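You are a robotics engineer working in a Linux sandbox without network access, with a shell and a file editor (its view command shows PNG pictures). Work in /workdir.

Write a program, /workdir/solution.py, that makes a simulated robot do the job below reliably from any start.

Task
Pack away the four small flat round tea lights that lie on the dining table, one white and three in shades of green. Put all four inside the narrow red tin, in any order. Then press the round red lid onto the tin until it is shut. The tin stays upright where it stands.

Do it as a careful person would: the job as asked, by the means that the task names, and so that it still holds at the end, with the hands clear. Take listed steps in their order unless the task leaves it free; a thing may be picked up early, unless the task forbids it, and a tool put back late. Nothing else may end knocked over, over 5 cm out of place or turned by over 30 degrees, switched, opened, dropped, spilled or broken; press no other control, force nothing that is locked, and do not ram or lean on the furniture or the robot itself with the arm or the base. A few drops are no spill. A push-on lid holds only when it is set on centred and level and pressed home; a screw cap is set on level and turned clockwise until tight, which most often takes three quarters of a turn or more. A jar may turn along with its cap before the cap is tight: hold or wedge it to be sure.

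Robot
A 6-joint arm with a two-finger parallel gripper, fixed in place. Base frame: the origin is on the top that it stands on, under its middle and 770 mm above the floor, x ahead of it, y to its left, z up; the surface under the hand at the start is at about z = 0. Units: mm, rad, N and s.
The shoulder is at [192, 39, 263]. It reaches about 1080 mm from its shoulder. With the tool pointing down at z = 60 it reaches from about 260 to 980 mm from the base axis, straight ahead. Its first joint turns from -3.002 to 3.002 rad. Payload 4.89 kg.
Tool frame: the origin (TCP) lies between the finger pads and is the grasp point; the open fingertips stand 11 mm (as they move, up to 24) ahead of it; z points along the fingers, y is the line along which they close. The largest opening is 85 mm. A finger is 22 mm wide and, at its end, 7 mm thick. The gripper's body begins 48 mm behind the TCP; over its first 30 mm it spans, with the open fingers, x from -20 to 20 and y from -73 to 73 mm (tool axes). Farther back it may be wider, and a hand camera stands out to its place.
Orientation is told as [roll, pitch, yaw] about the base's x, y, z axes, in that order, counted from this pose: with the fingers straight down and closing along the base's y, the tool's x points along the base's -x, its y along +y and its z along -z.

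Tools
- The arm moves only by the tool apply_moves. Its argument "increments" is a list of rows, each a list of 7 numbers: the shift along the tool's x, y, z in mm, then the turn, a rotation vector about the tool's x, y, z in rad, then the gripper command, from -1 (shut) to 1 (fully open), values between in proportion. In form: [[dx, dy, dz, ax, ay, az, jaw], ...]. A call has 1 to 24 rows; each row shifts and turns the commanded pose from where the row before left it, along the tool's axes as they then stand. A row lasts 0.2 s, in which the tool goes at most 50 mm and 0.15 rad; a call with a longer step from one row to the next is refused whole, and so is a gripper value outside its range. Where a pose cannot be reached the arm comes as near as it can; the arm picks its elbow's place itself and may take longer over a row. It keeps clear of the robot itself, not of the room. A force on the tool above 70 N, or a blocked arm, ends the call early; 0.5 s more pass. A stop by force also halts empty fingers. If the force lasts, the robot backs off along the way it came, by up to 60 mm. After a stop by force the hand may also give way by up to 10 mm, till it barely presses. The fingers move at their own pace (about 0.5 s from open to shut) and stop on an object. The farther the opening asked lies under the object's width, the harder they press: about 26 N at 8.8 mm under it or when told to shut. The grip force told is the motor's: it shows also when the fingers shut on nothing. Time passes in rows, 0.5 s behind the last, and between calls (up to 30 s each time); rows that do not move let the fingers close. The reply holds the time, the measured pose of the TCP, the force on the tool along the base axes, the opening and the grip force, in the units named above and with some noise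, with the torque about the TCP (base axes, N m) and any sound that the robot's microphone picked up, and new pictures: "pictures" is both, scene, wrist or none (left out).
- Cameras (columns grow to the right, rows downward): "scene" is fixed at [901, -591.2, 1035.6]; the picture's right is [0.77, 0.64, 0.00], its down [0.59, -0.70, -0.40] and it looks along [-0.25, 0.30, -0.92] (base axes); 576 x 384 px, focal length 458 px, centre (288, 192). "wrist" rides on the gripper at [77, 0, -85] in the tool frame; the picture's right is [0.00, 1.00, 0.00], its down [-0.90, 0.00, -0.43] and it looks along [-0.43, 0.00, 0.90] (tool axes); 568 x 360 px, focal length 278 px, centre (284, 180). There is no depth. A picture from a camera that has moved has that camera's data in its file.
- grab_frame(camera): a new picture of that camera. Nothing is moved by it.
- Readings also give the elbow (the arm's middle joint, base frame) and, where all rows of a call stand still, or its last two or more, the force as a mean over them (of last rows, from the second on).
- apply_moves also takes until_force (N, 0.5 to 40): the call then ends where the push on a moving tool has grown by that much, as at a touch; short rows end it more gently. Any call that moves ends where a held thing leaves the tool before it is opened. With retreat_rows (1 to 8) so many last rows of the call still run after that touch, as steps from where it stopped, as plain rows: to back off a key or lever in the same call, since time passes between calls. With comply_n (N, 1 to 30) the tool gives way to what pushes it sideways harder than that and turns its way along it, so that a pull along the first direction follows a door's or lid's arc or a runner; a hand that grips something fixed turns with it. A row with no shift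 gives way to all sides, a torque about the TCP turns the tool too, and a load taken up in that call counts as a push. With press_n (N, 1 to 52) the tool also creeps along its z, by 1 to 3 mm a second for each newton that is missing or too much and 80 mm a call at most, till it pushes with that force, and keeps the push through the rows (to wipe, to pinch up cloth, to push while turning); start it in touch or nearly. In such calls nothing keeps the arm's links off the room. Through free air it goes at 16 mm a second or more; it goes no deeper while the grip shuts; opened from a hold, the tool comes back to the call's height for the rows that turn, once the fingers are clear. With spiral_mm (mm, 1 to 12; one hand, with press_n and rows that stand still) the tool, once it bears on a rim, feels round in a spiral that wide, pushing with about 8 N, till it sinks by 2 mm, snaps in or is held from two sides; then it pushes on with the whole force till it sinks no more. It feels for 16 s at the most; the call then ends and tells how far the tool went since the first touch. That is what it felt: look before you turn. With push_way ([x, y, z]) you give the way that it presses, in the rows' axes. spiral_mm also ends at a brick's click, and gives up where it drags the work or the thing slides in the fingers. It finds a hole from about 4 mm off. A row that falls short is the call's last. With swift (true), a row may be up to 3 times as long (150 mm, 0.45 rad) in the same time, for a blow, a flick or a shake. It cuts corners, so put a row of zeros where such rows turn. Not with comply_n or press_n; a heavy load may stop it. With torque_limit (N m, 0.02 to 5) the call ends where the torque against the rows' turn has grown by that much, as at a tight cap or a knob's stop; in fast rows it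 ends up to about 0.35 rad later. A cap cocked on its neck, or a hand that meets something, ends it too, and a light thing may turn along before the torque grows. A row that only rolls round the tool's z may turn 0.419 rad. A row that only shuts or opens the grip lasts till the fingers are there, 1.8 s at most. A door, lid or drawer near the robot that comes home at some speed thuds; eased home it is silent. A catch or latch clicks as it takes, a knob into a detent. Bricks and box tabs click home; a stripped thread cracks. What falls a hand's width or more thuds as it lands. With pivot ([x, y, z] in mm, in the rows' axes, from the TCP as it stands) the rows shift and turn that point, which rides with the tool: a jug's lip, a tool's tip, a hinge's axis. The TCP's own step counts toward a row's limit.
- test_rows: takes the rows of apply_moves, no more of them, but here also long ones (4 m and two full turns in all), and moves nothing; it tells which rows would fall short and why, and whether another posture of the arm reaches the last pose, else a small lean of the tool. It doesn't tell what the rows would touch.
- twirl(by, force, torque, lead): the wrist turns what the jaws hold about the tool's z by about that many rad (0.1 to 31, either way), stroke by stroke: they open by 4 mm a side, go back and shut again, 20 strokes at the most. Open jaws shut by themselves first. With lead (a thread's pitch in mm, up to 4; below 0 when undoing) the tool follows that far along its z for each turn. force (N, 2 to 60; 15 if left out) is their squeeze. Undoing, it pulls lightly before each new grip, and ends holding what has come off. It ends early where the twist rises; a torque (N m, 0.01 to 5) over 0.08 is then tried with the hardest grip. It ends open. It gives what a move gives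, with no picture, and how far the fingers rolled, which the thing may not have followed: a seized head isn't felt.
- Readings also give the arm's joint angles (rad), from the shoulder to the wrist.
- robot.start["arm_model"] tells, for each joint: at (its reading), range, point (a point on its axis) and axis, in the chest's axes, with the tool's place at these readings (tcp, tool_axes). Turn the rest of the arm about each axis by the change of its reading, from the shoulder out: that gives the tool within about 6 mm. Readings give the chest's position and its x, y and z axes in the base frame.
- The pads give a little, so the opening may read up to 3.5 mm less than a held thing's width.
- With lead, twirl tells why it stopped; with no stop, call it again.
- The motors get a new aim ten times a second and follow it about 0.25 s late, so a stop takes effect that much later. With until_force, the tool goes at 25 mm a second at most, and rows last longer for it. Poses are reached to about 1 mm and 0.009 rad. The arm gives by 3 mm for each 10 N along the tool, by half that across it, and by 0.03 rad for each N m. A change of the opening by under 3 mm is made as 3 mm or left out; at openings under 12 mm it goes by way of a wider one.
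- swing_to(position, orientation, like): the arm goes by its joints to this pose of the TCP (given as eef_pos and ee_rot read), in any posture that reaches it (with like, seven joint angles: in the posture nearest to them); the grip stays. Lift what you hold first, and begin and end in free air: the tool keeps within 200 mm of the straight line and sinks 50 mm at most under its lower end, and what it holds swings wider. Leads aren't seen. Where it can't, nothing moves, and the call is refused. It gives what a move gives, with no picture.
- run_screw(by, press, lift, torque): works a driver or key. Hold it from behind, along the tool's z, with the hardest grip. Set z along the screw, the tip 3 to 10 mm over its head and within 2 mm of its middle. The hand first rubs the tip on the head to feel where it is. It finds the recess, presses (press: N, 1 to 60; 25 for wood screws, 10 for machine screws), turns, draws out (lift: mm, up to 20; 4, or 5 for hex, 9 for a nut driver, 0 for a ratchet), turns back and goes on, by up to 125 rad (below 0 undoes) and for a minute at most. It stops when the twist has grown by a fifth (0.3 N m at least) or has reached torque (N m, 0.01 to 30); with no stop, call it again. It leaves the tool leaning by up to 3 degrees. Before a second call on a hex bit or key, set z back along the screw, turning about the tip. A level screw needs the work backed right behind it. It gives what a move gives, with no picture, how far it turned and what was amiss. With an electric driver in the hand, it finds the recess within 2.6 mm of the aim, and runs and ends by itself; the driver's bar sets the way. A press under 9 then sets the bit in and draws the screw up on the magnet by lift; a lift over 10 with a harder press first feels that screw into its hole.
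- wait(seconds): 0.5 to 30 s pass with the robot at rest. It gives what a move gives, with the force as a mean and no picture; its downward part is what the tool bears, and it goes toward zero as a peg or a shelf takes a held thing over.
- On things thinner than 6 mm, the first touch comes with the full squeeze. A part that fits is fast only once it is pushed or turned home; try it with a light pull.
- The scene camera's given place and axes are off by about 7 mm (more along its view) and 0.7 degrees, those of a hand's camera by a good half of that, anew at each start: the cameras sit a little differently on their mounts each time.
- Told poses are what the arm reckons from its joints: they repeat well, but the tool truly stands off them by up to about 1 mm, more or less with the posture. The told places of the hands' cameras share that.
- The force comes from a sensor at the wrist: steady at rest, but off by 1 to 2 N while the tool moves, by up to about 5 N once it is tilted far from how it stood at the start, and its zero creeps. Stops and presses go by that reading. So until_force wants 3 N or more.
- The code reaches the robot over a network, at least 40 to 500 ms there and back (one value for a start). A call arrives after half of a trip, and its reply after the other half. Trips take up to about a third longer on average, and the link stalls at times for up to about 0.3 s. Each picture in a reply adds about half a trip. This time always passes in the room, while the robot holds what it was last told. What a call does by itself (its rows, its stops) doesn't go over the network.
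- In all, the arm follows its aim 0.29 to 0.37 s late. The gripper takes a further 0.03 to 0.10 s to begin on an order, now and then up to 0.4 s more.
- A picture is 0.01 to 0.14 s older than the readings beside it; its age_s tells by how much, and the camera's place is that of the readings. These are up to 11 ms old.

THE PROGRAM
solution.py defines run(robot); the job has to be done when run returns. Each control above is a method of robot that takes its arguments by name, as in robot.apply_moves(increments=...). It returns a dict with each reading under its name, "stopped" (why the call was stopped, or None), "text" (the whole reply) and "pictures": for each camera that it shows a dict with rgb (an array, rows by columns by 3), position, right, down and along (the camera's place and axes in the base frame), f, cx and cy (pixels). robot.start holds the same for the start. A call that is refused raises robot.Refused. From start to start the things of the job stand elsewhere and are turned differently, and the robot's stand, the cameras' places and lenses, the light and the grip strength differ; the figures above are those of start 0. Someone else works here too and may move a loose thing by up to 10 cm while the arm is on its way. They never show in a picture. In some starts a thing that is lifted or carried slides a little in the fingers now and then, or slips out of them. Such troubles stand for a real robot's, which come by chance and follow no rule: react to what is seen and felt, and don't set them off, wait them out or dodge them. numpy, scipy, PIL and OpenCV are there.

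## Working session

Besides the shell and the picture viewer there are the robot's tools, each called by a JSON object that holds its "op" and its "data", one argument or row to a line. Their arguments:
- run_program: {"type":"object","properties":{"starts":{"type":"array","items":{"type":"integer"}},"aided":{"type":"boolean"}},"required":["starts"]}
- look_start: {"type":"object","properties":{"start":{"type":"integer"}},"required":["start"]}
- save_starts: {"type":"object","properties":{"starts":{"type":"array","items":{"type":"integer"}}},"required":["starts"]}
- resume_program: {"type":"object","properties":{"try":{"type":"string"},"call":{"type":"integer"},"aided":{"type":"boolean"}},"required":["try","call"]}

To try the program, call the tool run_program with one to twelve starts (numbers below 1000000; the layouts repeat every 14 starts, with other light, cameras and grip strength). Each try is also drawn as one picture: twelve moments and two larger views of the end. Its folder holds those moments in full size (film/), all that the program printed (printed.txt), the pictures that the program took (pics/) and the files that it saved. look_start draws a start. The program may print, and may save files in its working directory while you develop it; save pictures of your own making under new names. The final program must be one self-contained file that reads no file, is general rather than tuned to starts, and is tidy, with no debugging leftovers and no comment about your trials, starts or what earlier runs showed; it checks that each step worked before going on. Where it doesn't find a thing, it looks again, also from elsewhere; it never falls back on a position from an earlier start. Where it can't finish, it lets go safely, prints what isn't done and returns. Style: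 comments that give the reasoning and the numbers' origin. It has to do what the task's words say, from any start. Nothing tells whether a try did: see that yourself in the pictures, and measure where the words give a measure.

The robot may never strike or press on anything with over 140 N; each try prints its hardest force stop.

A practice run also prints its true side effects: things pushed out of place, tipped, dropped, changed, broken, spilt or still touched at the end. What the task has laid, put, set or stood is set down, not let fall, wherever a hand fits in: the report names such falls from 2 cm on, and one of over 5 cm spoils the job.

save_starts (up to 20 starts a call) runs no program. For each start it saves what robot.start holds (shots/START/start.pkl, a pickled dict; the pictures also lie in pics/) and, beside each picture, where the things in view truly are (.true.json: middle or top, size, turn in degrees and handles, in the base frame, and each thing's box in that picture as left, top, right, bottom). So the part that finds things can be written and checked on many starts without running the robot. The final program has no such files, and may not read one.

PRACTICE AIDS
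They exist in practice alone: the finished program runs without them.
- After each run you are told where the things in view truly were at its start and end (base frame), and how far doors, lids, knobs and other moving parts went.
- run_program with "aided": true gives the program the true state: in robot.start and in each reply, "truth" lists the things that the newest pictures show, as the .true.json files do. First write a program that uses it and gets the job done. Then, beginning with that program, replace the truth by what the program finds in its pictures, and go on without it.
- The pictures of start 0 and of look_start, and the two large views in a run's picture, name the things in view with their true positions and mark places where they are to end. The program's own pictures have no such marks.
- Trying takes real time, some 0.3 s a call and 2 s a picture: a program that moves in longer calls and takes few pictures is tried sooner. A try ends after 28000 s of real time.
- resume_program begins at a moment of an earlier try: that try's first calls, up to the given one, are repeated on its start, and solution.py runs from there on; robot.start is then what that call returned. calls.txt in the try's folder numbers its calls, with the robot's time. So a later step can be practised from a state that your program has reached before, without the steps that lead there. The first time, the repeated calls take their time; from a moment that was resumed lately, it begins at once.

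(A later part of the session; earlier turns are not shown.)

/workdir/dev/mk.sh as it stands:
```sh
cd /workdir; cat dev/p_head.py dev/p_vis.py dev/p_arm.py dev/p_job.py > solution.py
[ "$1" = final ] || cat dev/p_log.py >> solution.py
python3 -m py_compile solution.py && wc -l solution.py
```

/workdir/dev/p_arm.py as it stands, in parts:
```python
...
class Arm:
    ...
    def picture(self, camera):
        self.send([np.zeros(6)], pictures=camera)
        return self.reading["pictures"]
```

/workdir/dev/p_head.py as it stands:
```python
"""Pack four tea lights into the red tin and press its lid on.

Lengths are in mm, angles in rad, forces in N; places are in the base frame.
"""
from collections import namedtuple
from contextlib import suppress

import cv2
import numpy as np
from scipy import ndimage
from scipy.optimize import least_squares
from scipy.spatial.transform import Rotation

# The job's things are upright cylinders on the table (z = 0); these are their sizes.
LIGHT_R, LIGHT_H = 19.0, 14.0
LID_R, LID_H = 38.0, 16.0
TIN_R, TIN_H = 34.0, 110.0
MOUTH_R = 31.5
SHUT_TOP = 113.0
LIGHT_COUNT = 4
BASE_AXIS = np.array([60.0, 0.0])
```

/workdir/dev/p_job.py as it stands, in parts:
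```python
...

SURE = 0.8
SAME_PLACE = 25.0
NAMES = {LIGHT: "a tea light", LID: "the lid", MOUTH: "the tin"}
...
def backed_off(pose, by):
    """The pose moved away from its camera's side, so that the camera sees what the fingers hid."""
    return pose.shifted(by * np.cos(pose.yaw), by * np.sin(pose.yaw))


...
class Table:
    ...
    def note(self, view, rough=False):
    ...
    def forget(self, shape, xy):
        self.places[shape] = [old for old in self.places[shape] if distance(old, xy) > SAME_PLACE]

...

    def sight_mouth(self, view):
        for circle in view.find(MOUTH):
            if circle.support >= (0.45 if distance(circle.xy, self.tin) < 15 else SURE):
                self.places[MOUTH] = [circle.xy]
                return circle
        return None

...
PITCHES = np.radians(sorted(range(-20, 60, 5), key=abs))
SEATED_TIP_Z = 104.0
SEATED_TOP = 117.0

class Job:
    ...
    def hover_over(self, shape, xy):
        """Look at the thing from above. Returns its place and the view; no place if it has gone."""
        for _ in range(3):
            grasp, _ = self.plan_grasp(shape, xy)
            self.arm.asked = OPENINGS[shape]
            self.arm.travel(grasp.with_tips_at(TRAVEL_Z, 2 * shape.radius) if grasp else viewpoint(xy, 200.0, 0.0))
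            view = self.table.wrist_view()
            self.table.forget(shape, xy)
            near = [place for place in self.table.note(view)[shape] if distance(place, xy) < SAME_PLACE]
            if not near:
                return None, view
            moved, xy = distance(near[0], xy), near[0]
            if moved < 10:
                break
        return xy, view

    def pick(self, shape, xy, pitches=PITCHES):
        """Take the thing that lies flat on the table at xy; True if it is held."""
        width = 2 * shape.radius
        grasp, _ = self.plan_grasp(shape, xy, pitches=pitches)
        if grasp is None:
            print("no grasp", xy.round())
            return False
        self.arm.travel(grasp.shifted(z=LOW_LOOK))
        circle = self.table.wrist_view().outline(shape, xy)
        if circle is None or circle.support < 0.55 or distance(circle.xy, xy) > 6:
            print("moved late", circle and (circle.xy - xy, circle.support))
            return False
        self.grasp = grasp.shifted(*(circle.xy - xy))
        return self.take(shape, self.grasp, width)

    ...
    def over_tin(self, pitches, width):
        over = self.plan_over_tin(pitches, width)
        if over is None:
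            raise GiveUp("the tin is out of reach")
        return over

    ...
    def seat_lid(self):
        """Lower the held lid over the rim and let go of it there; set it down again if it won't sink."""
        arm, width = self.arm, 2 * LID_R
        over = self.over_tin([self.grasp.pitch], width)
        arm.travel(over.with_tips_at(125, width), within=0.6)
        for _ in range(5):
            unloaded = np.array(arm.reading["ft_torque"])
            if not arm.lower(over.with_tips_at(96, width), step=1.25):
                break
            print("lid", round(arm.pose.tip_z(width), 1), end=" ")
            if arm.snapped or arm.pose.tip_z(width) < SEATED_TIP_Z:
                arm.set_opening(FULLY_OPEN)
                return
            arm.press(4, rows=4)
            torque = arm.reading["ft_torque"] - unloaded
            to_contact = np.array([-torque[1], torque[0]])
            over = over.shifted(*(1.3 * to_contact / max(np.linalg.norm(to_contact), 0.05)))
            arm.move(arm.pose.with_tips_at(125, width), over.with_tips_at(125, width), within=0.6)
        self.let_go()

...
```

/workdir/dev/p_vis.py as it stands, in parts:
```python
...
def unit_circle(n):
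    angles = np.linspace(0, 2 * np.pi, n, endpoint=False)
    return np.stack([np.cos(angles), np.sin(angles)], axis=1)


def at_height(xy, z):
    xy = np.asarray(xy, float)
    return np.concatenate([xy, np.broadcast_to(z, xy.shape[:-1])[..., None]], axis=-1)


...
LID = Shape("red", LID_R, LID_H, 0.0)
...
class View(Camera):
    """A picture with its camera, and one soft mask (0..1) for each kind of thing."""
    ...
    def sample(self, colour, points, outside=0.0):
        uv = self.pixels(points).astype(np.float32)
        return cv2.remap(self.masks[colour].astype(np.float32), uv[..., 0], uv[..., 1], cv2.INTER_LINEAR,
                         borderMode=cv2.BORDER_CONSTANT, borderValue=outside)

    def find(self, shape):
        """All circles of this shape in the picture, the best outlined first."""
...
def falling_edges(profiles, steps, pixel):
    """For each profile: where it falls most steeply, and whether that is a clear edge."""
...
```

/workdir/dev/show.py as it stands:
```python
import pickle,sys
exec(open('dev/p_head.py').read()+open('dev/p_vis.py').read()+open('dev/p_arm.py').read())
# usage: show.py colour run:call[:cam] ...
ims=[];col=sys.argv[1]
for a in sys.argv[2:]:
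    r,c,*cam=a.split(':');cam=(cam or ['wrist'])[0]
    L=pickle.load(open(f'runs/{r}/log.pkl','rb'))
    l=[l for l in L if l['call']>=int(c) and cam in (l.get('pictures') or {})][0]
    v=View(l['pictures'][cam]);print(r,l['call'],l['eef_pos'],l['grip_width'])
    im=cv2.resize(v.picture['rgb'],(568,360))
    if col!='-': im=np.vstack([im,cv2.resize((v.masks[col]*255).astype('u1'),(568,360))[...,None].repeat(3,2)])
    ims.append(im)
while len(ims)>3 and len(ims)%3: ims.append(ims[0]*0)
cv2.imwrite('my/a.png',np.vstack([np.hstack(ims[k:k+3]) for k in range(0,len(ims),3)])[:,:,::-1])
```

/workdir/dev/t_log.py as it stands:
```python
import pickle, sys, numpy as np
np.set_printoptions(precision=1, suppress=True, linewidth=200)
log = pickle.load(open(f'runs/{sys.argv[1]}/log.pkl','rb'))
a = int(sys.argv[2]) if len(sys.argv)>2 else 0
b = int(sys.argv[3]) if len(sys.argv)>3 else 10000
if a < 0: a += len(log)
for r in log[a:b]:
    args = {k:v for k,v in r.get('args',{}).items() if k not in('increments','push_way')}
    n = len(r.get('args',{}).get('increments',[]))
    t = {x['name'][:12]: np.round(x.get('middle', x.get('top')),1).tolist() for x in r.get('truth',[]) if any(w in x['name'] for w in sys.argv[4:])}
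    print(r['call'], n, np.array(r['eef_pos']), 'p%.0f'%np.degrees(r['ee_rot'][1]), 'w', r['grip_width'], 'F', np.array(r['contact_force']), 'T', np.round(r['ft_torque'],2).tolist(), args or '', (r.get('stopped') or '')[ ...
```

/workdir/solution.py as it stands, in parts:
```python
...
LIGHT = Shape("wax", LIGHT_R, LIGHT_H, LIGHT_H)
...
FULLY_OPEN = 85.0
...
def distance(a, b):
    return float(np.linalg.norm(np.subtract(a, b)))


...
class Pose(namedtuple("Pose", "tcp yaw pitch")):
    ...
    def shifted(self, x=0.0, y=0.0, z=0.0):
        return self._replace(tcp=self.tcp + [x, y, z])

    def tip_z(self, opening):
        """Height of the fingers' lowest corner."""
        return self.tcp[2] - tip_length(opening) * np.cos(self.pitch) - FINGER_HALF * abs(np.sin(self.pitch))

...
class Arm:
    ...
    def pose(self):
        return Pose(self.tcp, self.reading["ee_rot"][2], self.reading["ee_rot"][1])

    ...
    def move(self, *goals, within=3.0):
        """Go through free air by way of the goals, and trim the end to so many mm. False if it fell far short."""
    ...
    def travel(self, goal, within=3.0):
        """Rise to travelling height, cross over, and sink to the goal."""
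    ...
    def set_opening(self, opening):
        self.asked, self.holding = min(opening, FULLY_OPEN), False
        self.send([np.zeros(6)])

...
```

```bash
cd /workdir && sed -i "s/x.get('middle', x.get('top'))/x['centre']/" dev/t_log.py && python3 dev/t_log.py 018_start40 -62 1000 lid | cut -c1-230 | head -42
```

```text
58 1 [ 240.3 -356.4  310.3] p-0 w 44.9 F [ 0.2  0.2 -0.3] T [-0.02, 0.03, -0.02] {'pictures': 'both'}   
59 8 [ 329.6 -545.7  163.7] p0 w 44.9 F [0.7 0.  0.7] T [-0.01, 0.11, -0.01]    {'storage tin ': [180.0, -720.0, 8.0]}
60 1 [ 329.6 -545.8  163.9] p0 w 44.9 F [ 0.4 -0.1  0.8] T [0.0, 0.06, -0.01] {'pictures': 'wrist'}   {'storage tin ': [180.0, -720.0, 8.0]}
61 8 [ 185.  -718.5  154. ] p0 w 84.8 F [ 0.5 -0.1  0.1] T [0.01, 0.07, 0.0]    {'storage tin ': [180.0, -720.0, 8.0]}
62 1 [ 185.1 -718.5  153.7] p0 w 84.8 F [ 0.3 -0.1  0.3] T [0.01, 0.04, -0.01] {'pictures': 'wrist'}   {'storage tin ': [180.0, -720.0, 8.0]}
63 5 [ 180.7 -719.4   49. ] p0 w 84.8 F [0.3 0.2 0.3] T [-0.03, 0.05, -0.01]    {'storage tin ': [180.0, -720.0, 8.0]}
64 1 [ 180.6 -719.4   49.2] p0 w 84.8 F [0.2 0.3 0.3] T [-0.04, 0.03, 0.0] {'pictures': 'wrist'}   {'storage tin ': [180.0, -720.0, 8.0]}
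65 1 [ 180.7 -717.9   45.1] p0 w 84.8 F [0.  0.3 0.6] T [-0.04, 0.0, -0.01]    {'storage tin ': [180.0, -720.0, 8.0]}
66 12 [ 180.7 -717.9   17.1] p0 w 84.8 F [0.1 0.1 0.7] T [-0.02, 0.02, 0.0] {'until_force': 4.0}   {'storage tin ': [180.0, -720.0, 8.0]}
67 1 [ 180.7 -717.9   17.1] p0 w 76.3 F [0.  0.  0.5] T [-0.01, 0.0, 0.0]    {'storage tin ': [181.0, -720.0, 8.0]}
68 13 [ 320.7 -512.5  140.7] p0 w 75.7 F [0.2 0.2 0.1] T [-0.01, 0.03, -0.01]    {'storage tin ': [321.0, -513.0, 125.0]}
69 1 [ 320.5 -514.   139.6] p-0 w 75.7 F [0.1 0.1 0.7] T [-0.02, 0.01, -0.01]    {'storage tin ': [320.0, -515.0, 124.0]}
70 1 [ 320.7 -512.6  139.4] p-0 w 75.7 F [-0.1 -0.1  0.3] T [0.02, -0.01, -0.01]    {'storage tin ': [321.0, -513.0, 124.0]}
71 24 [ 320.8 -513.5  122.7] p-1 w 75.7 F [-0.6  0.3  2.8] T [-0.06, -0.02, -0.01] {'until_force': 4.0} stopped in row 18: t  {'storage tin ': [321.0, -514.0, 107.0]}
72 4 [ 320.4 -513.1  122.8] p-0 w 75.7 F [ 0.  -0.4  3.3] T [-0.12, 0.01, 0.0] {'press_n': 4}   {'storage tin ': [321.0, -514.0, 107.0]}
73 2 [ 321.3 -513.2  137.6] p-0 w 75.7 F [-0.2  0.3 -0.4] T [-0.04, -0.03, -0.03]    {'storage tin ': [321.0, -514.0, 122.0]}
74 1 [ 320.9 -514.8  139.4] p-0 w 75.7 F [ 0.2  0.4 -0.4] T [-0.06, 0.04, -0.03]    {'storage tin ': [321.0, -515.0, 124.0]}
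75 1 [ 320.4 -514.   139.6] p0 w 75.7 F [0.3 0.3 0.1] T [-0.03, 0.04, -0.02]    {'storage tin ': [320.0, -514.0, 124.0]}
76 24 [ 320.3 -514.5  122.9] p-0 w 75.7 F [0.1 0.3 1.7] T [-0.04, 0.02, -0.01] {'until_force': 4.0} stopped in row 18: t  {'storage tin ': [321.0, -515.0, 107.0]}
77 4 [ 320.  -514.3  122.4] p-0 w 75.7 F [0.4 0.3 3.4] T [-0.09, 0.03, -0.01] {'press_n': 4}   {'storage tin ': [320.0, -515.0, 107.0]}
78 2 [ 320.8 -515.3  138. ] p0 w 75.7 F [0.4 0.3 0.2] T [-0.05, 0.05, -0.02]    {'storage tin ': [321.0, -516.0, 122.0]}
79 1 [ 320.6 -514.8  139.9] p-0 w 75.7 F [-0.1  0.  -0.1] T [0.0, -0.01, -0.02]    {'storage tin ': [321.0, -516.0, 124.0]}
80 1 [ 320.5 -516.6  139.9] p0 w 75.7 F [-0.1  0.6  0. ] T [-0.07, -0.01, -0.01]    {'storage tin ': [321.0, -517.0, 124.0]}
81 1 [ 321.3 -515.8  138.8] p0 w 75.7 F [-0.3  0.2  0.2] T [-0.02, -0.04, 0.0]    {'storage tin ': [322.0, -516.0, 123.0]}
82 23 [ 321.2 -515.6  122.6] p-1 w 75.7 F [0.1 0.2 2.1] T [-0.03, 0.02, 0.0] {'until_force': 4.0} stopped in row 18: t  {'storage tin ': [321.0, -516.0, 107.0]}
83 4 [ 321.2 -515.8  122.2] p-1 w 75.7 F [0.  0.3 3.6] T [-0.08, 0.02, 0.0] {'press_n': 4}   {'storage tin ': [321.0, -516.0, 107.0]}
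84 2 [ 320.4 -516.4  138.8] p0 w 75.7 F [ 0.1 -0.1 -0.3] T [0.02, 0.01, -0.01]    {'storage tin ': [320.0, -517.0, 123.0]}
85 1 [ 319.4 -516.1  139.4] p0 w 75.7 F [0.4 0.1 0. ] T [0.0, 0.05, -0.01]    {'storage tin ': [319.0, -517.0, 124.0]}
86 24 [ 319.8 -516.5  122.9] p0 w 75.7 F [0.7 0.8 1.7] T [-0.11, 0.04, -0.01] {'until_force': 4.0} stopped in row 17: t  {'storage tin ': [320.0, -517.0, 107.0]}
87 4 [ 319.7 -516.2  122.6] p-0 w 75.7 F [1.  0.4 3.4] T [-0.12, 0.04, 0.0] {'press_n': 4}   {'storage tin ': [320.0, -517.0, 107.0]}
88 2 [ 319.9 -517.8  138.6] p0 w 75.7 F [0.  0.4 0.1] T [-0.06, 0.01, -0.02]    {'storage tin ': [320.0, -518.0, 123.0]}
89 1 [ 320.1 -517.7  139.3] p-0 w 75.7 F [0.1 0.1 0. ] T [-0.01, 0.03, -0.02]    {'storage tin ': [320.0, -518.0, 124.0]}
90 24 [ 320.1 -517.8  132.3] p-0 w 75.7 F [ 0.2 -0.4  0.9] T [0.05, 0.03, -0.01] {'until_force': 4.0} stopped in row 8: th  {'storage tin ': [320.0, -518.0, 117.0]}
91 4 [ 320.2 -518.   132. ] p0 w 75.7 F [-0.3  0.   3. ] T [0.15, 0.0, 0.02] {'press_n': 4}   {'storage tin ': [320.0, -518.0, 116.0]}
92 2 [ 320.2 -516.3  137.7] p-0 w 75.7 F [ 0.2 -0.2  0.2] T [0.03, 0.03, -0.01]    {'storage tin ': [321.0, -517.0, 122.0]}
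93 1 [ 320.3 -516.3  139.6] p-0 w 75.7 F [ 0.  -0.1 -0.1] T [0.01, -0.02, -0.01]    {'storage tin ': [321.0, -517.0, 124.0]}
94 13 [ 180.6 -719.2   50.2] p-0 w 75.7 F [-0.2  0.1  0.4] T [-0.01, -0.04, 0.0]    {'storage tin ': [181.0, -720.0, 35.0]}
95 14 [ 180.9 -718.1   25.3] p0 w 75.7 F [0.  0.1 0.5] T [-0.01, -0.02, 0.0] {'until_force': 4.0} stopped in row 13: t  {'storage tin ': [181.0, -719.0, 10.0]}
96 1 [ 180.9 -718.1   25.3] p0 w 85.2 F [ 0.1 -0.1  0.4] T [0.02, 0.01, 0.0]    {'storage tin ': [180.0, -719.0, 8.0]}
97 5 [ 180.2 -717.5  211.1] p0 w 85.2 F [0.1 0.4 0.4] T [-0.05, 0.01, -0.02]    {'storage tin ': [180.0, -719.0, 8.0]}
98 8 [ 330.1 -546.7  164.9] p-0 w 85.2 F [-0.2 -0.2  0.5] T [0.02, -0.04, 0.0]    {'storage tin ': [180.0, -719.0, 8.0]}
99 1 [ 329.9 -547.   164.9] p-0 w 85.2 F [-0.2 -0.2  0.3] T [0.03, -0.03, -0.01] {'pictures': 'wrist'}   {'storage tin ': [180.0, -719.0, 8.0]}
```

```bash
cd /workdir && for r in runs/015* runs/016* runs/017* runs/018*; do echo "$r: $(head -c 700 $r/printed.txt | tr '\n' '|')"; done; cat dev/x_tol.py
```

```text
runs/015_start30: DROP tea light 29 [([3.0, -30.0, 117.0], 0), ([1.0, -0.0, 25.0], 0), ([1.0, 1.0, 11.0], 0)] call 50|release refused False (array([ 3.61479938, -7.8575094 ]), np.float64(0.4444444444444444))|search a tea light|DROP storage tin lid 17 [([41.0, 151.0, 8.0], 180)] call 99|lid touch 112.0 lid touch 111.9 top 111.0 pressed 110.4 False|top 111.4 pressed 110.1 False|
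runs/015_start31: DROP tea light 43 [([1.0, -1.0, 25.0], 0), ([24.0, -46.0, 18.0], 134), ([-0.0, -1.0, 11.0], 0)] call 50|search a tea light|DROP storage tin lid 61 [([62.0, 176.0, 8.0], 180)] call 94|lid touch 112.3 lid touch 112.5 lid touch 112.4 search the lid|lid touch 112.1 lid touch 112.2 lid touch 112.5 search the lid|lid touch 112.7 lid touch 112.8 lid touch 112.7 search the lid|lid touch 113.3 lid touch 113.4 lid touch 113.5 search the lid|lid touch 113.9 lid touch 113.8 lid touch 113.9 search the lid|lid touch 113.4 lid touch 113.4 lid touch 113.4 search the lid|lid touch 112.8 lid touch 112.7 lid touch 112.9 Not done: the lid won't go on|
runs/015_start32: moved late a tea light None|DROP tea light 42 [([-2.0, 0.0, 11.0], 0), ([-148.0, 69.0, 7.0], 180), ([1.0, 1.0, 25.0], 0)] call 56|DROP storage tin lid 59 [([106.0, -75.0, 8.0], 180)] call 100|lid touch 113.0 lid touch 113.2 lid touch 110.8 search the lid|lid touch 112.3 lid touch 112.5 lid touch 112.3 search the lid|lid touch 113.0 lid touch 113.0 lid touch 113.1 search the lid|lid touch 113.4 lid touch 113.3 lid touch 111.6 search the lid|lid touch 113.3 lid touch 113.3 lid touch 111.3 search the lid|lid touch 112.6 lid touch 112.8 lid touch 112.8 search the lid|lid touch 112.3 lid touch 112.5 lid touch 111.6 Not done: the lid won't go on|
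runs/015_start33:       [18 stopped stopped in row 7: the held thing left the tool; the commande]|DROP tea light 42 [([-52.0, 27.0, 7.0], 180), ([-4.0, -7.0, 25.0], 0), ([-0.0, 2.0, 11.0], 0)] call 60|search a tea light|moved late a tea light None|search a tea light|moved late a tea light None|search a tea light|moved late a tea light None|search a tea light|moved late a tea light None|search a tea light|moved late a tea light None|search a tea light|moved late a tea light None|search a tea light|moved late a tea light None|Not done: a tea light can't be taken|
runs/015_start34: DROP tea light 22 [([5.0, 10.0, 39.0], 180), ([1.0, -0.0, 25.0], 0)] call 51|search a tea light|DROP storage tin lid 64 [([144.0, 53.0, 8.0], 180)] call 95|lid touch 113.0 lid touch 113.0 lid touch 110.7 top 112.1 pressed 111.2 False|top 112.0 pressed 111.0 False|
runs/015_start35: DROP tea light 42 [([0.0, 2.0, 25.0], 0), ([7.0, -64.0, 19.0], 90)] call 50|search a tea light|DROP storage tin lid 46 [([95.0, 179.0, 8.0], 180)] call 94|lid touch 112.5 lid touch 112.5 top 111.6 pressed 110.9 False|top 111.7 pressed 110.5 False|
runs/015_start37: moved late a tea light None|DROP tea light 25 [([-25.0, 3.0, 117.0], 0), ([1.0, 1.0, 25.0], 0)] call 58|release refused False (array([-6.45113039, -2.16370215]), np.float64(0.5))|search a tea light|DROP storage tin lid 5 [([7.0, 2.0, 112.0], 15)] call 108|search the lid|search the lid|search the lid|search the lid|search the lid|search the lid|search the lid|Not done: the lid won't go on|
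runs/015_start38: DROP tea light 35 [([-48.0, -34.0, 7.0], 180), ([-0.0, 0.0, 25.0], 0)] call 50|search a tea light|search a tea light|search a tea light|search a tea light|search a tea light|search a tea light|search a tea light|search a tea light|search a tea light|search a tea light|search a tea light|search a tea light|search a tea light|search a tea light|search a tea light|search a tea light|Not done: a tea light can't be taken|
runs/016_start39:       [29 stopped stopped in row 10: it sank and bears again, or is held from ]|(2,0) 101.2 None; (-2,0) 112.1 101.3; (0,2) 112.1 111.7; (0,-2) 97.3 None; (3,0) 109.3 None; (-3,0) 106.0 None; (0,3) 109.1 None; (0,-3) 96.9 None; (4.5,0) 108.8 None; (0,-4.5) 107.9 None; (-6,0) 106.6 None|
runs/016_start41:       [25 stopped stopped in row 10: it sank and bears again, or is held from ]|      [33 stopped stopped in row 10: it sank and bears again, or is held from ]|      [39 stopped stopped in row 10: it sank and bears again, or is held from ]|(2,0) 110.9 104.2; (-2,0) 116.7 102.4; (0,2) 113.7 98.5; snap|
runs/016_start44:       [61 stopped stopped in row 10: it sank and bears again, or is held from ]|      [66 stopped stopped in row 10: it sank and bears again, or is held from ]|      [79 stopped stopped in row 10: it sank and bears again, or is held from ]|      [87 stopped stopped in row 10: it sank and bears again, or is held from ]|(2,0) 111.6 100.4; (-2,0) 112.2 100.6; (0,2) 112.0 111.5; (0,-2) 100.4 None; (3,0) 111.1 104.0; (-3,0) 117.7 104.2; (0,3) 116.0 108.3; (0,-3) 110.6 109.6; (4.5,0) 110.8 103.2; (0,-4.5) 117.2 109.8; (-6,0) 109.9 None|
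runs/017_start39: (0,2.5) z112.3>112.2 f1>3.1 r(35,-10); (0,-3) z113.0>112.7 f2>4.6 r(26,35); (0,0) z101.5>101.2 f0>3.8 r(13,16); (2.5,0) z112.4>112.0 f0>3.7 r(-38,-35); (-2.5,0) z112.8>111.7 f-0>3.5 r(49,-14); (2,2) z101.8>101.6 f1>4.2 r(-21,17); (0,0) z111.5>111.1 f0>3.9 r(46,-10)|
runs/017_start41: (0,2.5) z110.7>110.5 f2>4.3 r(-7,-27); (0,-3) z110.5>110.4 f1>4.1 r(13,27); (0,0) z99.0>98.9 f1>5.1 r(-16,-21); (2.5,0) z110.5>109.7 f0>4.3 r(-29,4); (-2.5,0) z111.2>110.9 f1>4.3 r(41,-5); (2,2) z110.7>110.7 f1>4.2 r(-14,-46); (0,0) z99.4>99.2 f1>4.3 r(28,-9)|
runs/017_start44: (0,2.5) z112.2>112.0 f1>4.3 r(15,-34); (0,-3) z112.7>112.4 f1>4.3 r(-11,41); (0,0) z101.0>100.8 f1>4.9 r(-1,16); (2.5,0) z111.1>110.1 f0>3.0 r(-26,-9); (-2.5,0) z113.9>113.1 f0>3.3 r(54,11); (2,2) z112.2>112.0 f1>4.4 r(12,-38); (0,0) z101.3>100.8 f2>4.1 r(22,-1)|
runs/017_start48: (0,2.5) z101.3>101.2 f2>3.7 r(2,2); (0,-3) z112.7>112.6 f1>4.7 r(15,27); (0,0) z101.5>101.3 f1>4.4 r(-14,-5); (2.5,0) z105.8>105.7 f1>3.8 r(5,28); (-2.5,0) z104.6>104.0 f1>3.2 r(44,22); (2,2) z112.1>110.2 f1>1.1 r(-77,12); (0,0) z102.3>101.7 f0>4.0 r(-7,14)|
runs/018_start40: lid 108.1 lid 108.4 lid 108.0 lid 108.4 lid 117.7 search the lid|lid 101.0 top 113.2 False pressed 111.4 True|
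runs/018_start42: moved late None|lid 100.2 top 113.9 False pressed 112.0 True|
runs/018_start43: lid 103.0 top 114.8 False pressed 112.7 True|
runs/018_start45: lid 101.1 top 113.4 False pressed 111.8 True|
runs/018_start46: lid 101.4 top 114.8 False pressed 112.8 True|
runs/018_start49: moved late None|search a tea light|lid 100.1 top 114.1 False pressed 112.2 True|
runs/018_start50: moved late None|lid 100.2 top 113.7 False pressed 111.9 True|
runs/018_start51: lid 100.6 top 112.9 False pressed 111.1 True|
runs/018_start52: moved late None|SLIP a tea light 137|search the lid|search the lid|lid 100.8 top 113.5 False pressed 111.7 True|
runs/018_start54: lid 101.6 top 113.4 False pressed 111.5 True|
runs/018_start55: lid 100.6 top 113.7 False pressed 111.9 True|
runs/018_start56: lid 101.0 top 114.1 False pressed 112.2 True|
def _run(robot):
    job = Job(robot); arm = job.arm
    job.calibrate()
    while not job.pick(LID, job.locate(LID)): pass
    out = []
    over0 = job.approach_tin(job.grasp.pitch, 76)
    for dx, dy in ((0,2.5),(0,-3),(0,0),(2.5,0),(-2.5,0),(2,2),(0,0)):
        over = over0.shifted(*(over0.axes @ [dx, dy, 0]))
        arm.move(over.with_tips_at(118, 76), within=0.6)
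        arm.send([np.zeros(6)] * 3)
        t0 = np.array(arm.reading['ft_torque']); f0 = np.array(arm.reading['contact_force'])
        arm.lower(over.with_tips_at(96, 76), step=1.0)
        z = arm.pose.tip_z(76); f1 = arm.reading['contact_force'][2]
        arm.press(4, 4)
        t = np.array(arm.reading['ft_torque']) - t0; f = np.array(arm.reading['contact_force']) - f0
        r = arm.axes.T @ np.array([-t[1], t[0], 0]) * 1000 / max(f[2], 1)
        out.append(f"({dx},{dy}) z{z:.1f}>{arm.pose.tip_z(76):.1f} f{f1:.0f}>{f[2]:.1f} r({r[0]:.0f},{r[1]:.0f})")
        if arm.snapped: out.append('snap'); break
    print('; '.join(out))
```

```bash
cd /workdir && python3 dev/t_log.py 018_start52 -36 1000 lid | cut -c1-200 | head -24
```

```text
73 1 [458.8 -36.4 310.9] p0 w 44.7 F [ 0.3 -0.6 -0.3] T [0.09, 0.03, -0.02] {'pictures': 'both'}   {'storage tin ': [566.0, -311.0, 8.0]}
74 8 [653.6 -61.7 164.6] p-0 w 44.7 F [-0.2  0.   0. ] T [-0.01, -0.06, -0.01]    {'storage tin ': [566.0, -311.0, 8.0]}
75 1 [653.4 -61.7 164.7] p-0 w 44.7 F [-0.4  0.2  0.1] T [-0.03, -0.1, -0.01] {'pictures': 'wrist'}   {'storage tin ': [566.0, -311.0, 8.0]}
76 9 [ 567.6 -312.5  154.4] p0 w 84.9 F [ 0.6 -0.2 -0.3] T [0.02, 0.08, 0.0]    {'storage tin ': [566.0, -311.0, 8.0]}
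77 1 [ 567.6 -312.4  154.5] p0 w 84.9 F [ 0.4 -0.5 -0.3] T [0.05, 0.04, 0.0] {'pictures': 'wrist'}   {'storage tin ': [566.0, -311.0, 8.0]}
78 9 [653.8 -61.7 163.3] p-0 w 84.9 F [-0.5 -0.4  0.1] T [0.02, -0.11, 0.0]    {'storage tin ': [566.0, -311.0, 8.0]}
79 1 [653.8 -61.7 163.3] p-0 w 84.9 F [-0.1 -0.3  0. ] T [0.02, -0.06, -0.01] {'pictures': 'wrist'}   {'storage tin ': [566.0, -311.0, 8.0]}
80 8 [458.5 -37.  311.4] p0 w 84.9 F [ 0.5 -0.1 -0.4] T [0.0, 0.06, -0.02]    {'storage tin ': [566.0, -311.0, 8.0]}
81 1 [458.4 -36.9 311.2] p0 w 84.9 F [ 0.6  0.1 -0.5] T [-0.02, 0.06, -0.03] {'pictures': 'both'}   {'storage tin ': [566.0, -311.0, 8.0]}
82 11 [ 563.2 -312.5  155.1] p-0 w 84.9 F [ 0.2  0.4 -0.3] T [-0.05, 0.02, 0.0]    {'storage tin ': [566.0, -311.0, 8.0]}
83 1 [ 563.2 -312.4  155. ] p-0 w 84.9 F [ 0.2  0.5 -0.4] T [-0.06, 0.02, 0.01] {'pictures': 'wrist'}   {'storage tin ': [566.0, -311.0, 8.0]}
84 9 [654.2 -62.2 165.9] p0 w 84.9 F [-0.1 -0.7  0. ] T [0.11, -0.06, -0.01]    {'storage tin ': [566.0, -311.0, 8.0]}
85 1 [654.2 -62.2 165.9] p0 w 84.9 F [ 0.  -0.6 -0.3] T [0.09, -0.05, -0.02] {'pictures': 'wrist'}   {'storage tin ': [566.0, -311.0, 8.0]}
86 8 [457.7 -35.  310. ] p-0 w 84.9 F [ 0.6  0.  -0.3] T [0.03, 0.07, -0.02]    {'storage tin ': [566.0, -311.0, 8.0]}
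87 1 [457.8 -35.  310. ] p-0 w 84.9 F [0.2 0.1 0. ] T [0.02, 0.01, -0.02] {'pictures': 'both'}   {'storage tin ': [566.0, -311.0, 8.0]}
88 11 [ 562.2 -312.8  154.8] p-0 w 84.9 F [ 0.4  0.2 -0.2] T [-0.04, 0.04, 0.0]    {'storage tin ': [566.0, -311.0, 8.0]}
89 1 [ 562.2 -312.7  154.8] p-0 w 84.9 F [ 0.3  0.3 -0.1] T [-0.05, 0.01, -0.01] {'pictures': 'wrist'}   {'storage tin ': [566.0, -311.0, 8.0]}
90 5 [ 566.9 -311.1   49.1] p0 w 84.9 F [0.3 0.2 0.4] T [-0.03, 0.01, -0.03]    {'storage tin ': [566.0, -311.0, 8.0]}
91 1 [ 566.8 -311.1   49.5] p0 w 84.9 F [0.5 0.1 0.4] T [0.0, 0.03, -0.03] {'pictures': 'wrist'}   {'storage tin ': [566.0, -311.0, 8.0]}
92 1 [ 566.2 -310.5   44.3] p-0 w 84.9 F [0.2 0.1 0.1] T [0.0, 0.02, 0.02]    {'storage tin ': [566.0, -311.0, 8.0]}
93 11 [ 566.5 -310.8   17.1] p-0 w 84.9 F [-0.3  0.3  0.1] T [-0.03, -0.05, 0.03] {'until_force': 4.0}   {'storage tin ': [566.0, -311.0, 8.0]}
94 1 [ 566.5 -310.8   17.3] p-0 w 76.5 F [0.1 0.2 0. ] T [-0.01, -0.02, 0.02]    {'storage tin ': [566.0, -311.0, 8.0]}
95 13 [620.5 -50.  140. ] p0 w 76.5 F [ 0.  -0.1 -0.1] T [0.01, -0.03, 0.0]    {'storage tin ': [620.0, -50.0, 131.0]}
96 1 [621.8 -50.6 139.9] p0 w 76.5 F [0.  0.2 0.3] T [-0.05, -0.02, 0.02]    {'storage tin ': [622.0, -50.0, 131.0]}
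```

```bash
cd /workdir && python3 dev/show.py red 018_start52:77 018_start52:83 018_start52:89 && cat > /tmp/q.py <<'EOF'
import pickle
exec(open('dev/p_head.py').read()+open('dev/p_vis.py').read()+open('dev/p_arm.py').read())
L=pickle.load(open('runs/018_start52/log.pkl','rb'))
for c in (77,83,89):
    v=View(L[c]['pictures']['wrist'])
    print(c,[(x.xy.round(1),round(x.radius,1),round(x.support,2)) for x in v.find(LID)])
EOF
python3 /tmp/q.py
```

```text
018_start52 77 [567.6, -312.4, 154.5] 84.9
018_start52 83 [563.2, -312.4, 155.0] 84.9
018_start52 89 [562.2, -312.7, 154.8] 84.9
77 [(array([ 566.8, -315.2]), np.float64(38.0), np.float64(0.78))]
83 [(array([ 567.1, -315.4]), np.float64(37.8), np.float64(0.79))]
89 [(array([ 567.4, -315.7]), np.float64(37.6), np.float64(0.97))]
```

View /workdir/my/a.png

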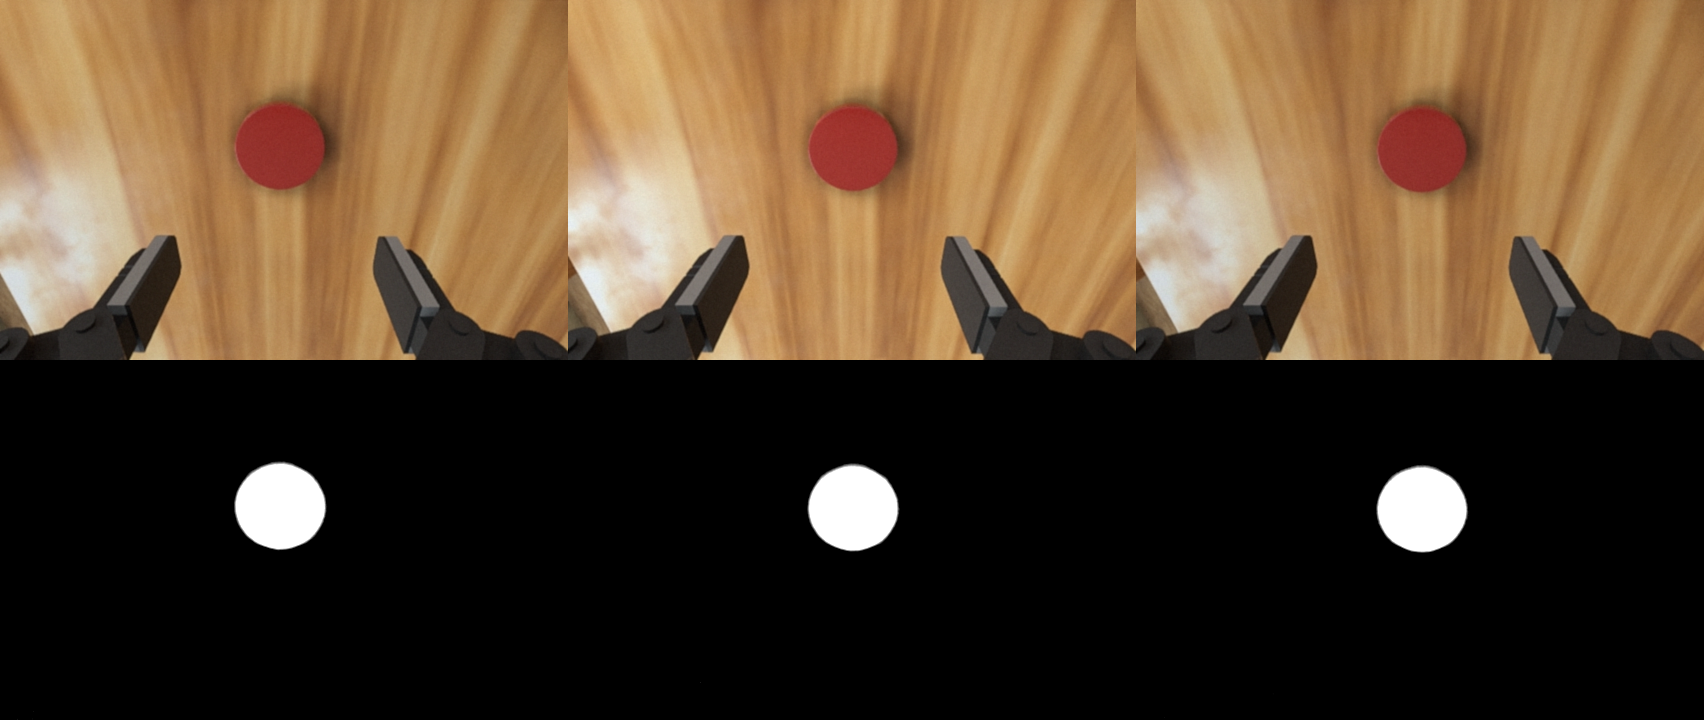

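```bash
cd /workdir && cat > /tmp/q.py <<'EOF'
import pickle
exec(open('dev/p_head.py').read()+open('dev/p_vis.py').read()+open('dev/p_arm.py').read())
np.set_printoptions(precision=1, suppress=True, linewidth=220)
L=pickle.load(open('runs/018_start52/log.pkl','rb'))
v=View(L[77]['pictures']['wrist']); c=v.find(LID)[0]
spokes=unit_circle(36); xy=c.xy; radius=c.radius
pixel = np.linalg.norm(at_height(xy, 16) - v.place) / v.f
facing = np.sum(spokes * (v.place[:2] - xy - radius * spokes), axis=1) > 0
heights=np.where(facing,0,16.)
steps=np.arange(radius-4,radius+4,pixel/4)
e,cl=falling_edges(v.sample('red',at_height(xy+spokes[:,None]*steps[:,None],heights[:,None]),np.nan),steps,pixel)
print(pixel, v.place, facing.astype(int)); print(e-radius); print(cl.astype(int))
im=cv2.resize(v.picture['rgb'][90:205,222:338],None,fx=6,fy=6,interpolation=cv2.INTER_CUBIC)
m=cv2.resize((v.masks['red']*255).astype('u1')[90:205,222:338],None,fx=6,fy=6,interpolation=cv2.INTER_CUBIC)[...,None].repeat(3,2)
cv2.imwrite('my/a.png',np.hstack([im,m])[:,:,::-1])
EOF
python3 /tmp/q.py; cat dev/t_vis.py
```

```text
0.8492208413304985 [ 513.2 -259.5  238.9] [0 0 0 0 0 0 0 0 1 1 1 1 1 1 1 1 1 1 1 1 0 0 0 0 0 0 0 0 0 0 0 0 0 0 0 0]
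[ 0.3  0.  -0.   0.1  0.2  0.1  0.2 -0.  -1.  -1.4 -2.1 -2.6 -2.4 -2.1 -2.4 -2.2 -2.  -1.6 -1.1 -0.6  0.2  0.2  0.2  0.1  0.   0.1  0.1 -0.  -0.  -0.4 -0.3  0.1 -0.1 -0.2 -0.4  0. ]
[1 1 1 1 1 1 1 1 1 1 1 1 1 1 1 1 1 1 1 1 1 1 1 1 1 1 1 1 1 1 1 1 1 1 1 1]
import pickle,json,sys,time,collections
exec(open('dev/p_head.py').read()+open('dev/p_vis.py').read())
S=collections.defaultdict(list)
for s in range(80):
    d=pickle.load(open(f'shots/{s}/start.pkl','rb'))
    T=json.load(open(f'shots/{s}/pics/000_scene.true.json'))['things']
    for cam in ('scene','wrist'):
        v=View(d['pictures'][cam])
        for name,sh in (('tea light',LIGHT),('storage tin',MOUTH),('lid',LID)):
            F=v.find(sh)
            tr=[np.array(t['centre'][:2]) for t in T if t['name']==name]
            if name=='lid':
                tr=[View(pickle.load(open(f'shots/{s%14}/start.pkl','rb'))['pictures']['scene']).find(LID)[0].xy]
            n=0
            for c in F:
                e=min(np.linalg.norm(c.xy-t) for t in tr)
                S[cam,name,e<40].append((round(c.support,2),s,round(float(c.radius),1)));n+=e<40
            if cam=='scene' and n!=len(tr): print('count',s,name,n)
for k in sorted(S):
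    v=sorted(S[k],reverse=not k[2]); print(k,len(v),'mean r %.1f'%np.mean([x[2] for x in v]),[(float(a),b,c) for a,b,c in v[:4]])
```

View /workdir/my/a.png

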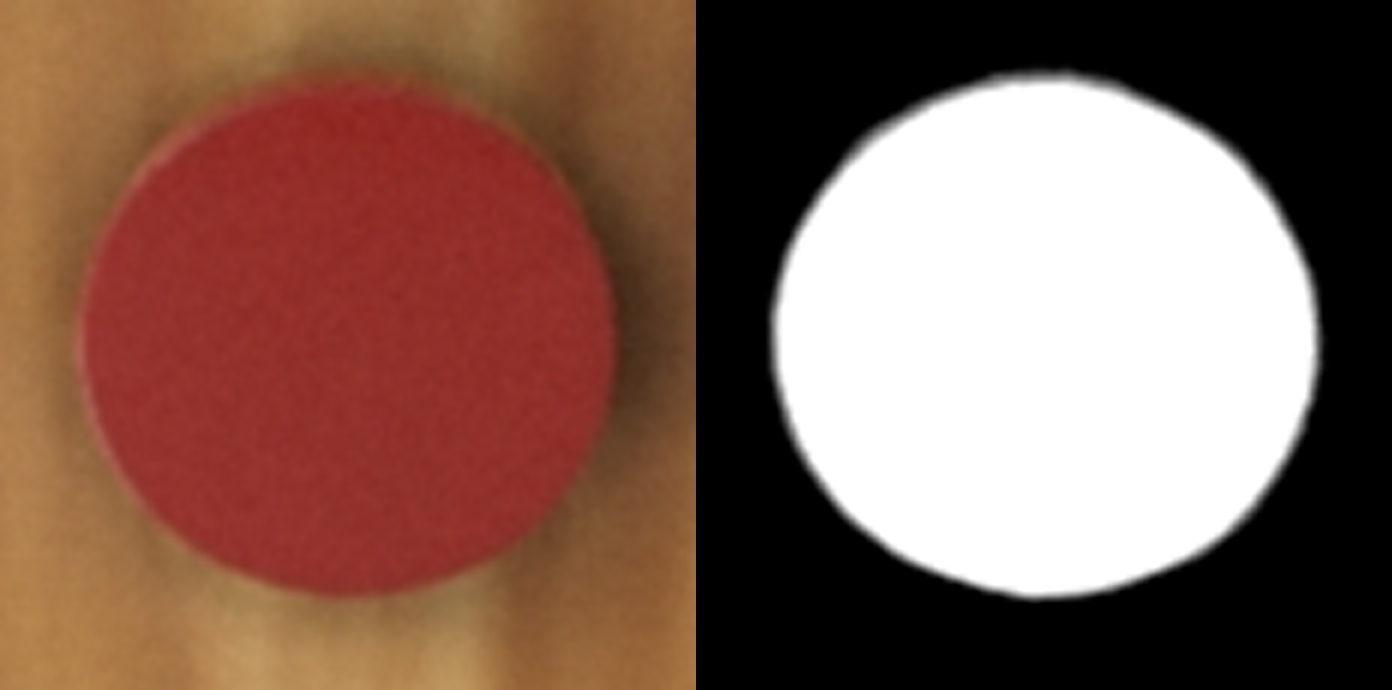

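```bash
cd /workdir && cp dev/p_job.py dev/p_job_v3.py && python3 - <<'EOF'
s=open('dev/p_job.py').read()
s=s.replace('''    def sight_mouth(self, view):
''','''    def confirm(self, shape, xy, view):
        """The place of the thing that is expected near xy; None if it isn't there."""
        self.note(view)
        self.forget(shape, xy)
        for circle in view.find(shape):
            if circle.support >= LIKELY and distance(circle.xy, xy) < SAME_PLACE:
                self.places[shape].append(circle.xy)
                return circle.xy
        return None

    def sight_mouth(self, view):
''')
s=s.replace('''            self.table.forget(shape, xy)
            near = [place for place in self.table.note(view)[shape] if distance(place, xy) < SAME_PLACE]
            if not near:
                return None, view
            moved, xy = distance(near[0], xy), near[0]
            if moved < 10:
                break
''','''            expected, xy = xy, self.table.confirm(shape, xy, view)
            if xy is None or distance(xy, expected) < 10:
                break
''')
s=s.replace("SURE = 0.8\n","SURE, LIKELY = 0.8, 0.55\n").replace("circle.support < 0.55","circle.support < LIKELY")
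s=s.replace('''        for _ in range(5):
            unloaded''','''        least = np.inf
        for _ in range(5):
            unloaded''')
s=s.replace('''            if arm.snapped or arm.pose.tip_z(width) < SEATED_TIP_Z:
                arm.set_opening(FULLY_OPEN)
                return
''','''            tip_z = arm.pose.tip_z(width)
            if arm.snapped or tip_z < SEATED_TIP_Z or (tip_z < RIM_TIP_Z and abs(tip_z - least) < 1):
                arm.set_opening(FULLY_OPEN)
                return
            least = min(least, tip_z)
''')
s=s.replace("SEATED_TIP_Z = 104.0\n","SEATED_TIP_Z, RIM_TIP_Z = 104.0, 109.5\n")
open('dev/p_job.py','w').write(s)
EOF
cat > dev/x_drop.py <<'EOF'
_todo = {38.0: 1, 76.0: 1}
def _drop(self, width):
    rng = np.random.default_rng(int(abs(self.arm.robot.start['eef_pos'][0]) * 10 + width))
    if _todo[width] and (width > 50 or self.packed == 2):
        _todo[width] -= 1
        tin = self.table.tin
        over = self.over_tin([self.grasp.pitch], width)
        d = rng.uniform(22, 50) if width < 50 else rng.choice([rng.uniform(3, 12), rng.uniform(12, 65)])
        self.arm.travel(backed_off(over, d))
        self.arm.set_opening(self.arm.opening + 9)
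        self.arm.robot.wait(seconds=2)
        self.arm.move(self.arm.pose.shifted(z=80))
        self.arm.picture("both")
        name = 'tea light' if width < 50 else 'storage tin lid'
        print('DROP', name, round(d), [(np.round(np.array(t['centre']) - [*tin, 0]).tolist(), t['tilt']) for t in self.arm.reading['truth'] if t['name'] == name and distance(t['centre'][:2], tin) < 330 and all(distance(t['centre'][:2], p) > 20 for p in self.table.places[LIGHT])], 'call', self.arm.robot.n)
        raise Lost
_put, _seat = Job.put_in_tin, Job.seat_lid
def put(self): _drop(self, 38.0); _put(self)
def seat(self): _drop(self, 76.0); _seat(self)
Job.put_in_tin, Job.seat_lid = put, seat
EOF
sh dev/mk.sh && cat dev/x_drop.py >> solution.py
```

```text
904 solution.py
```

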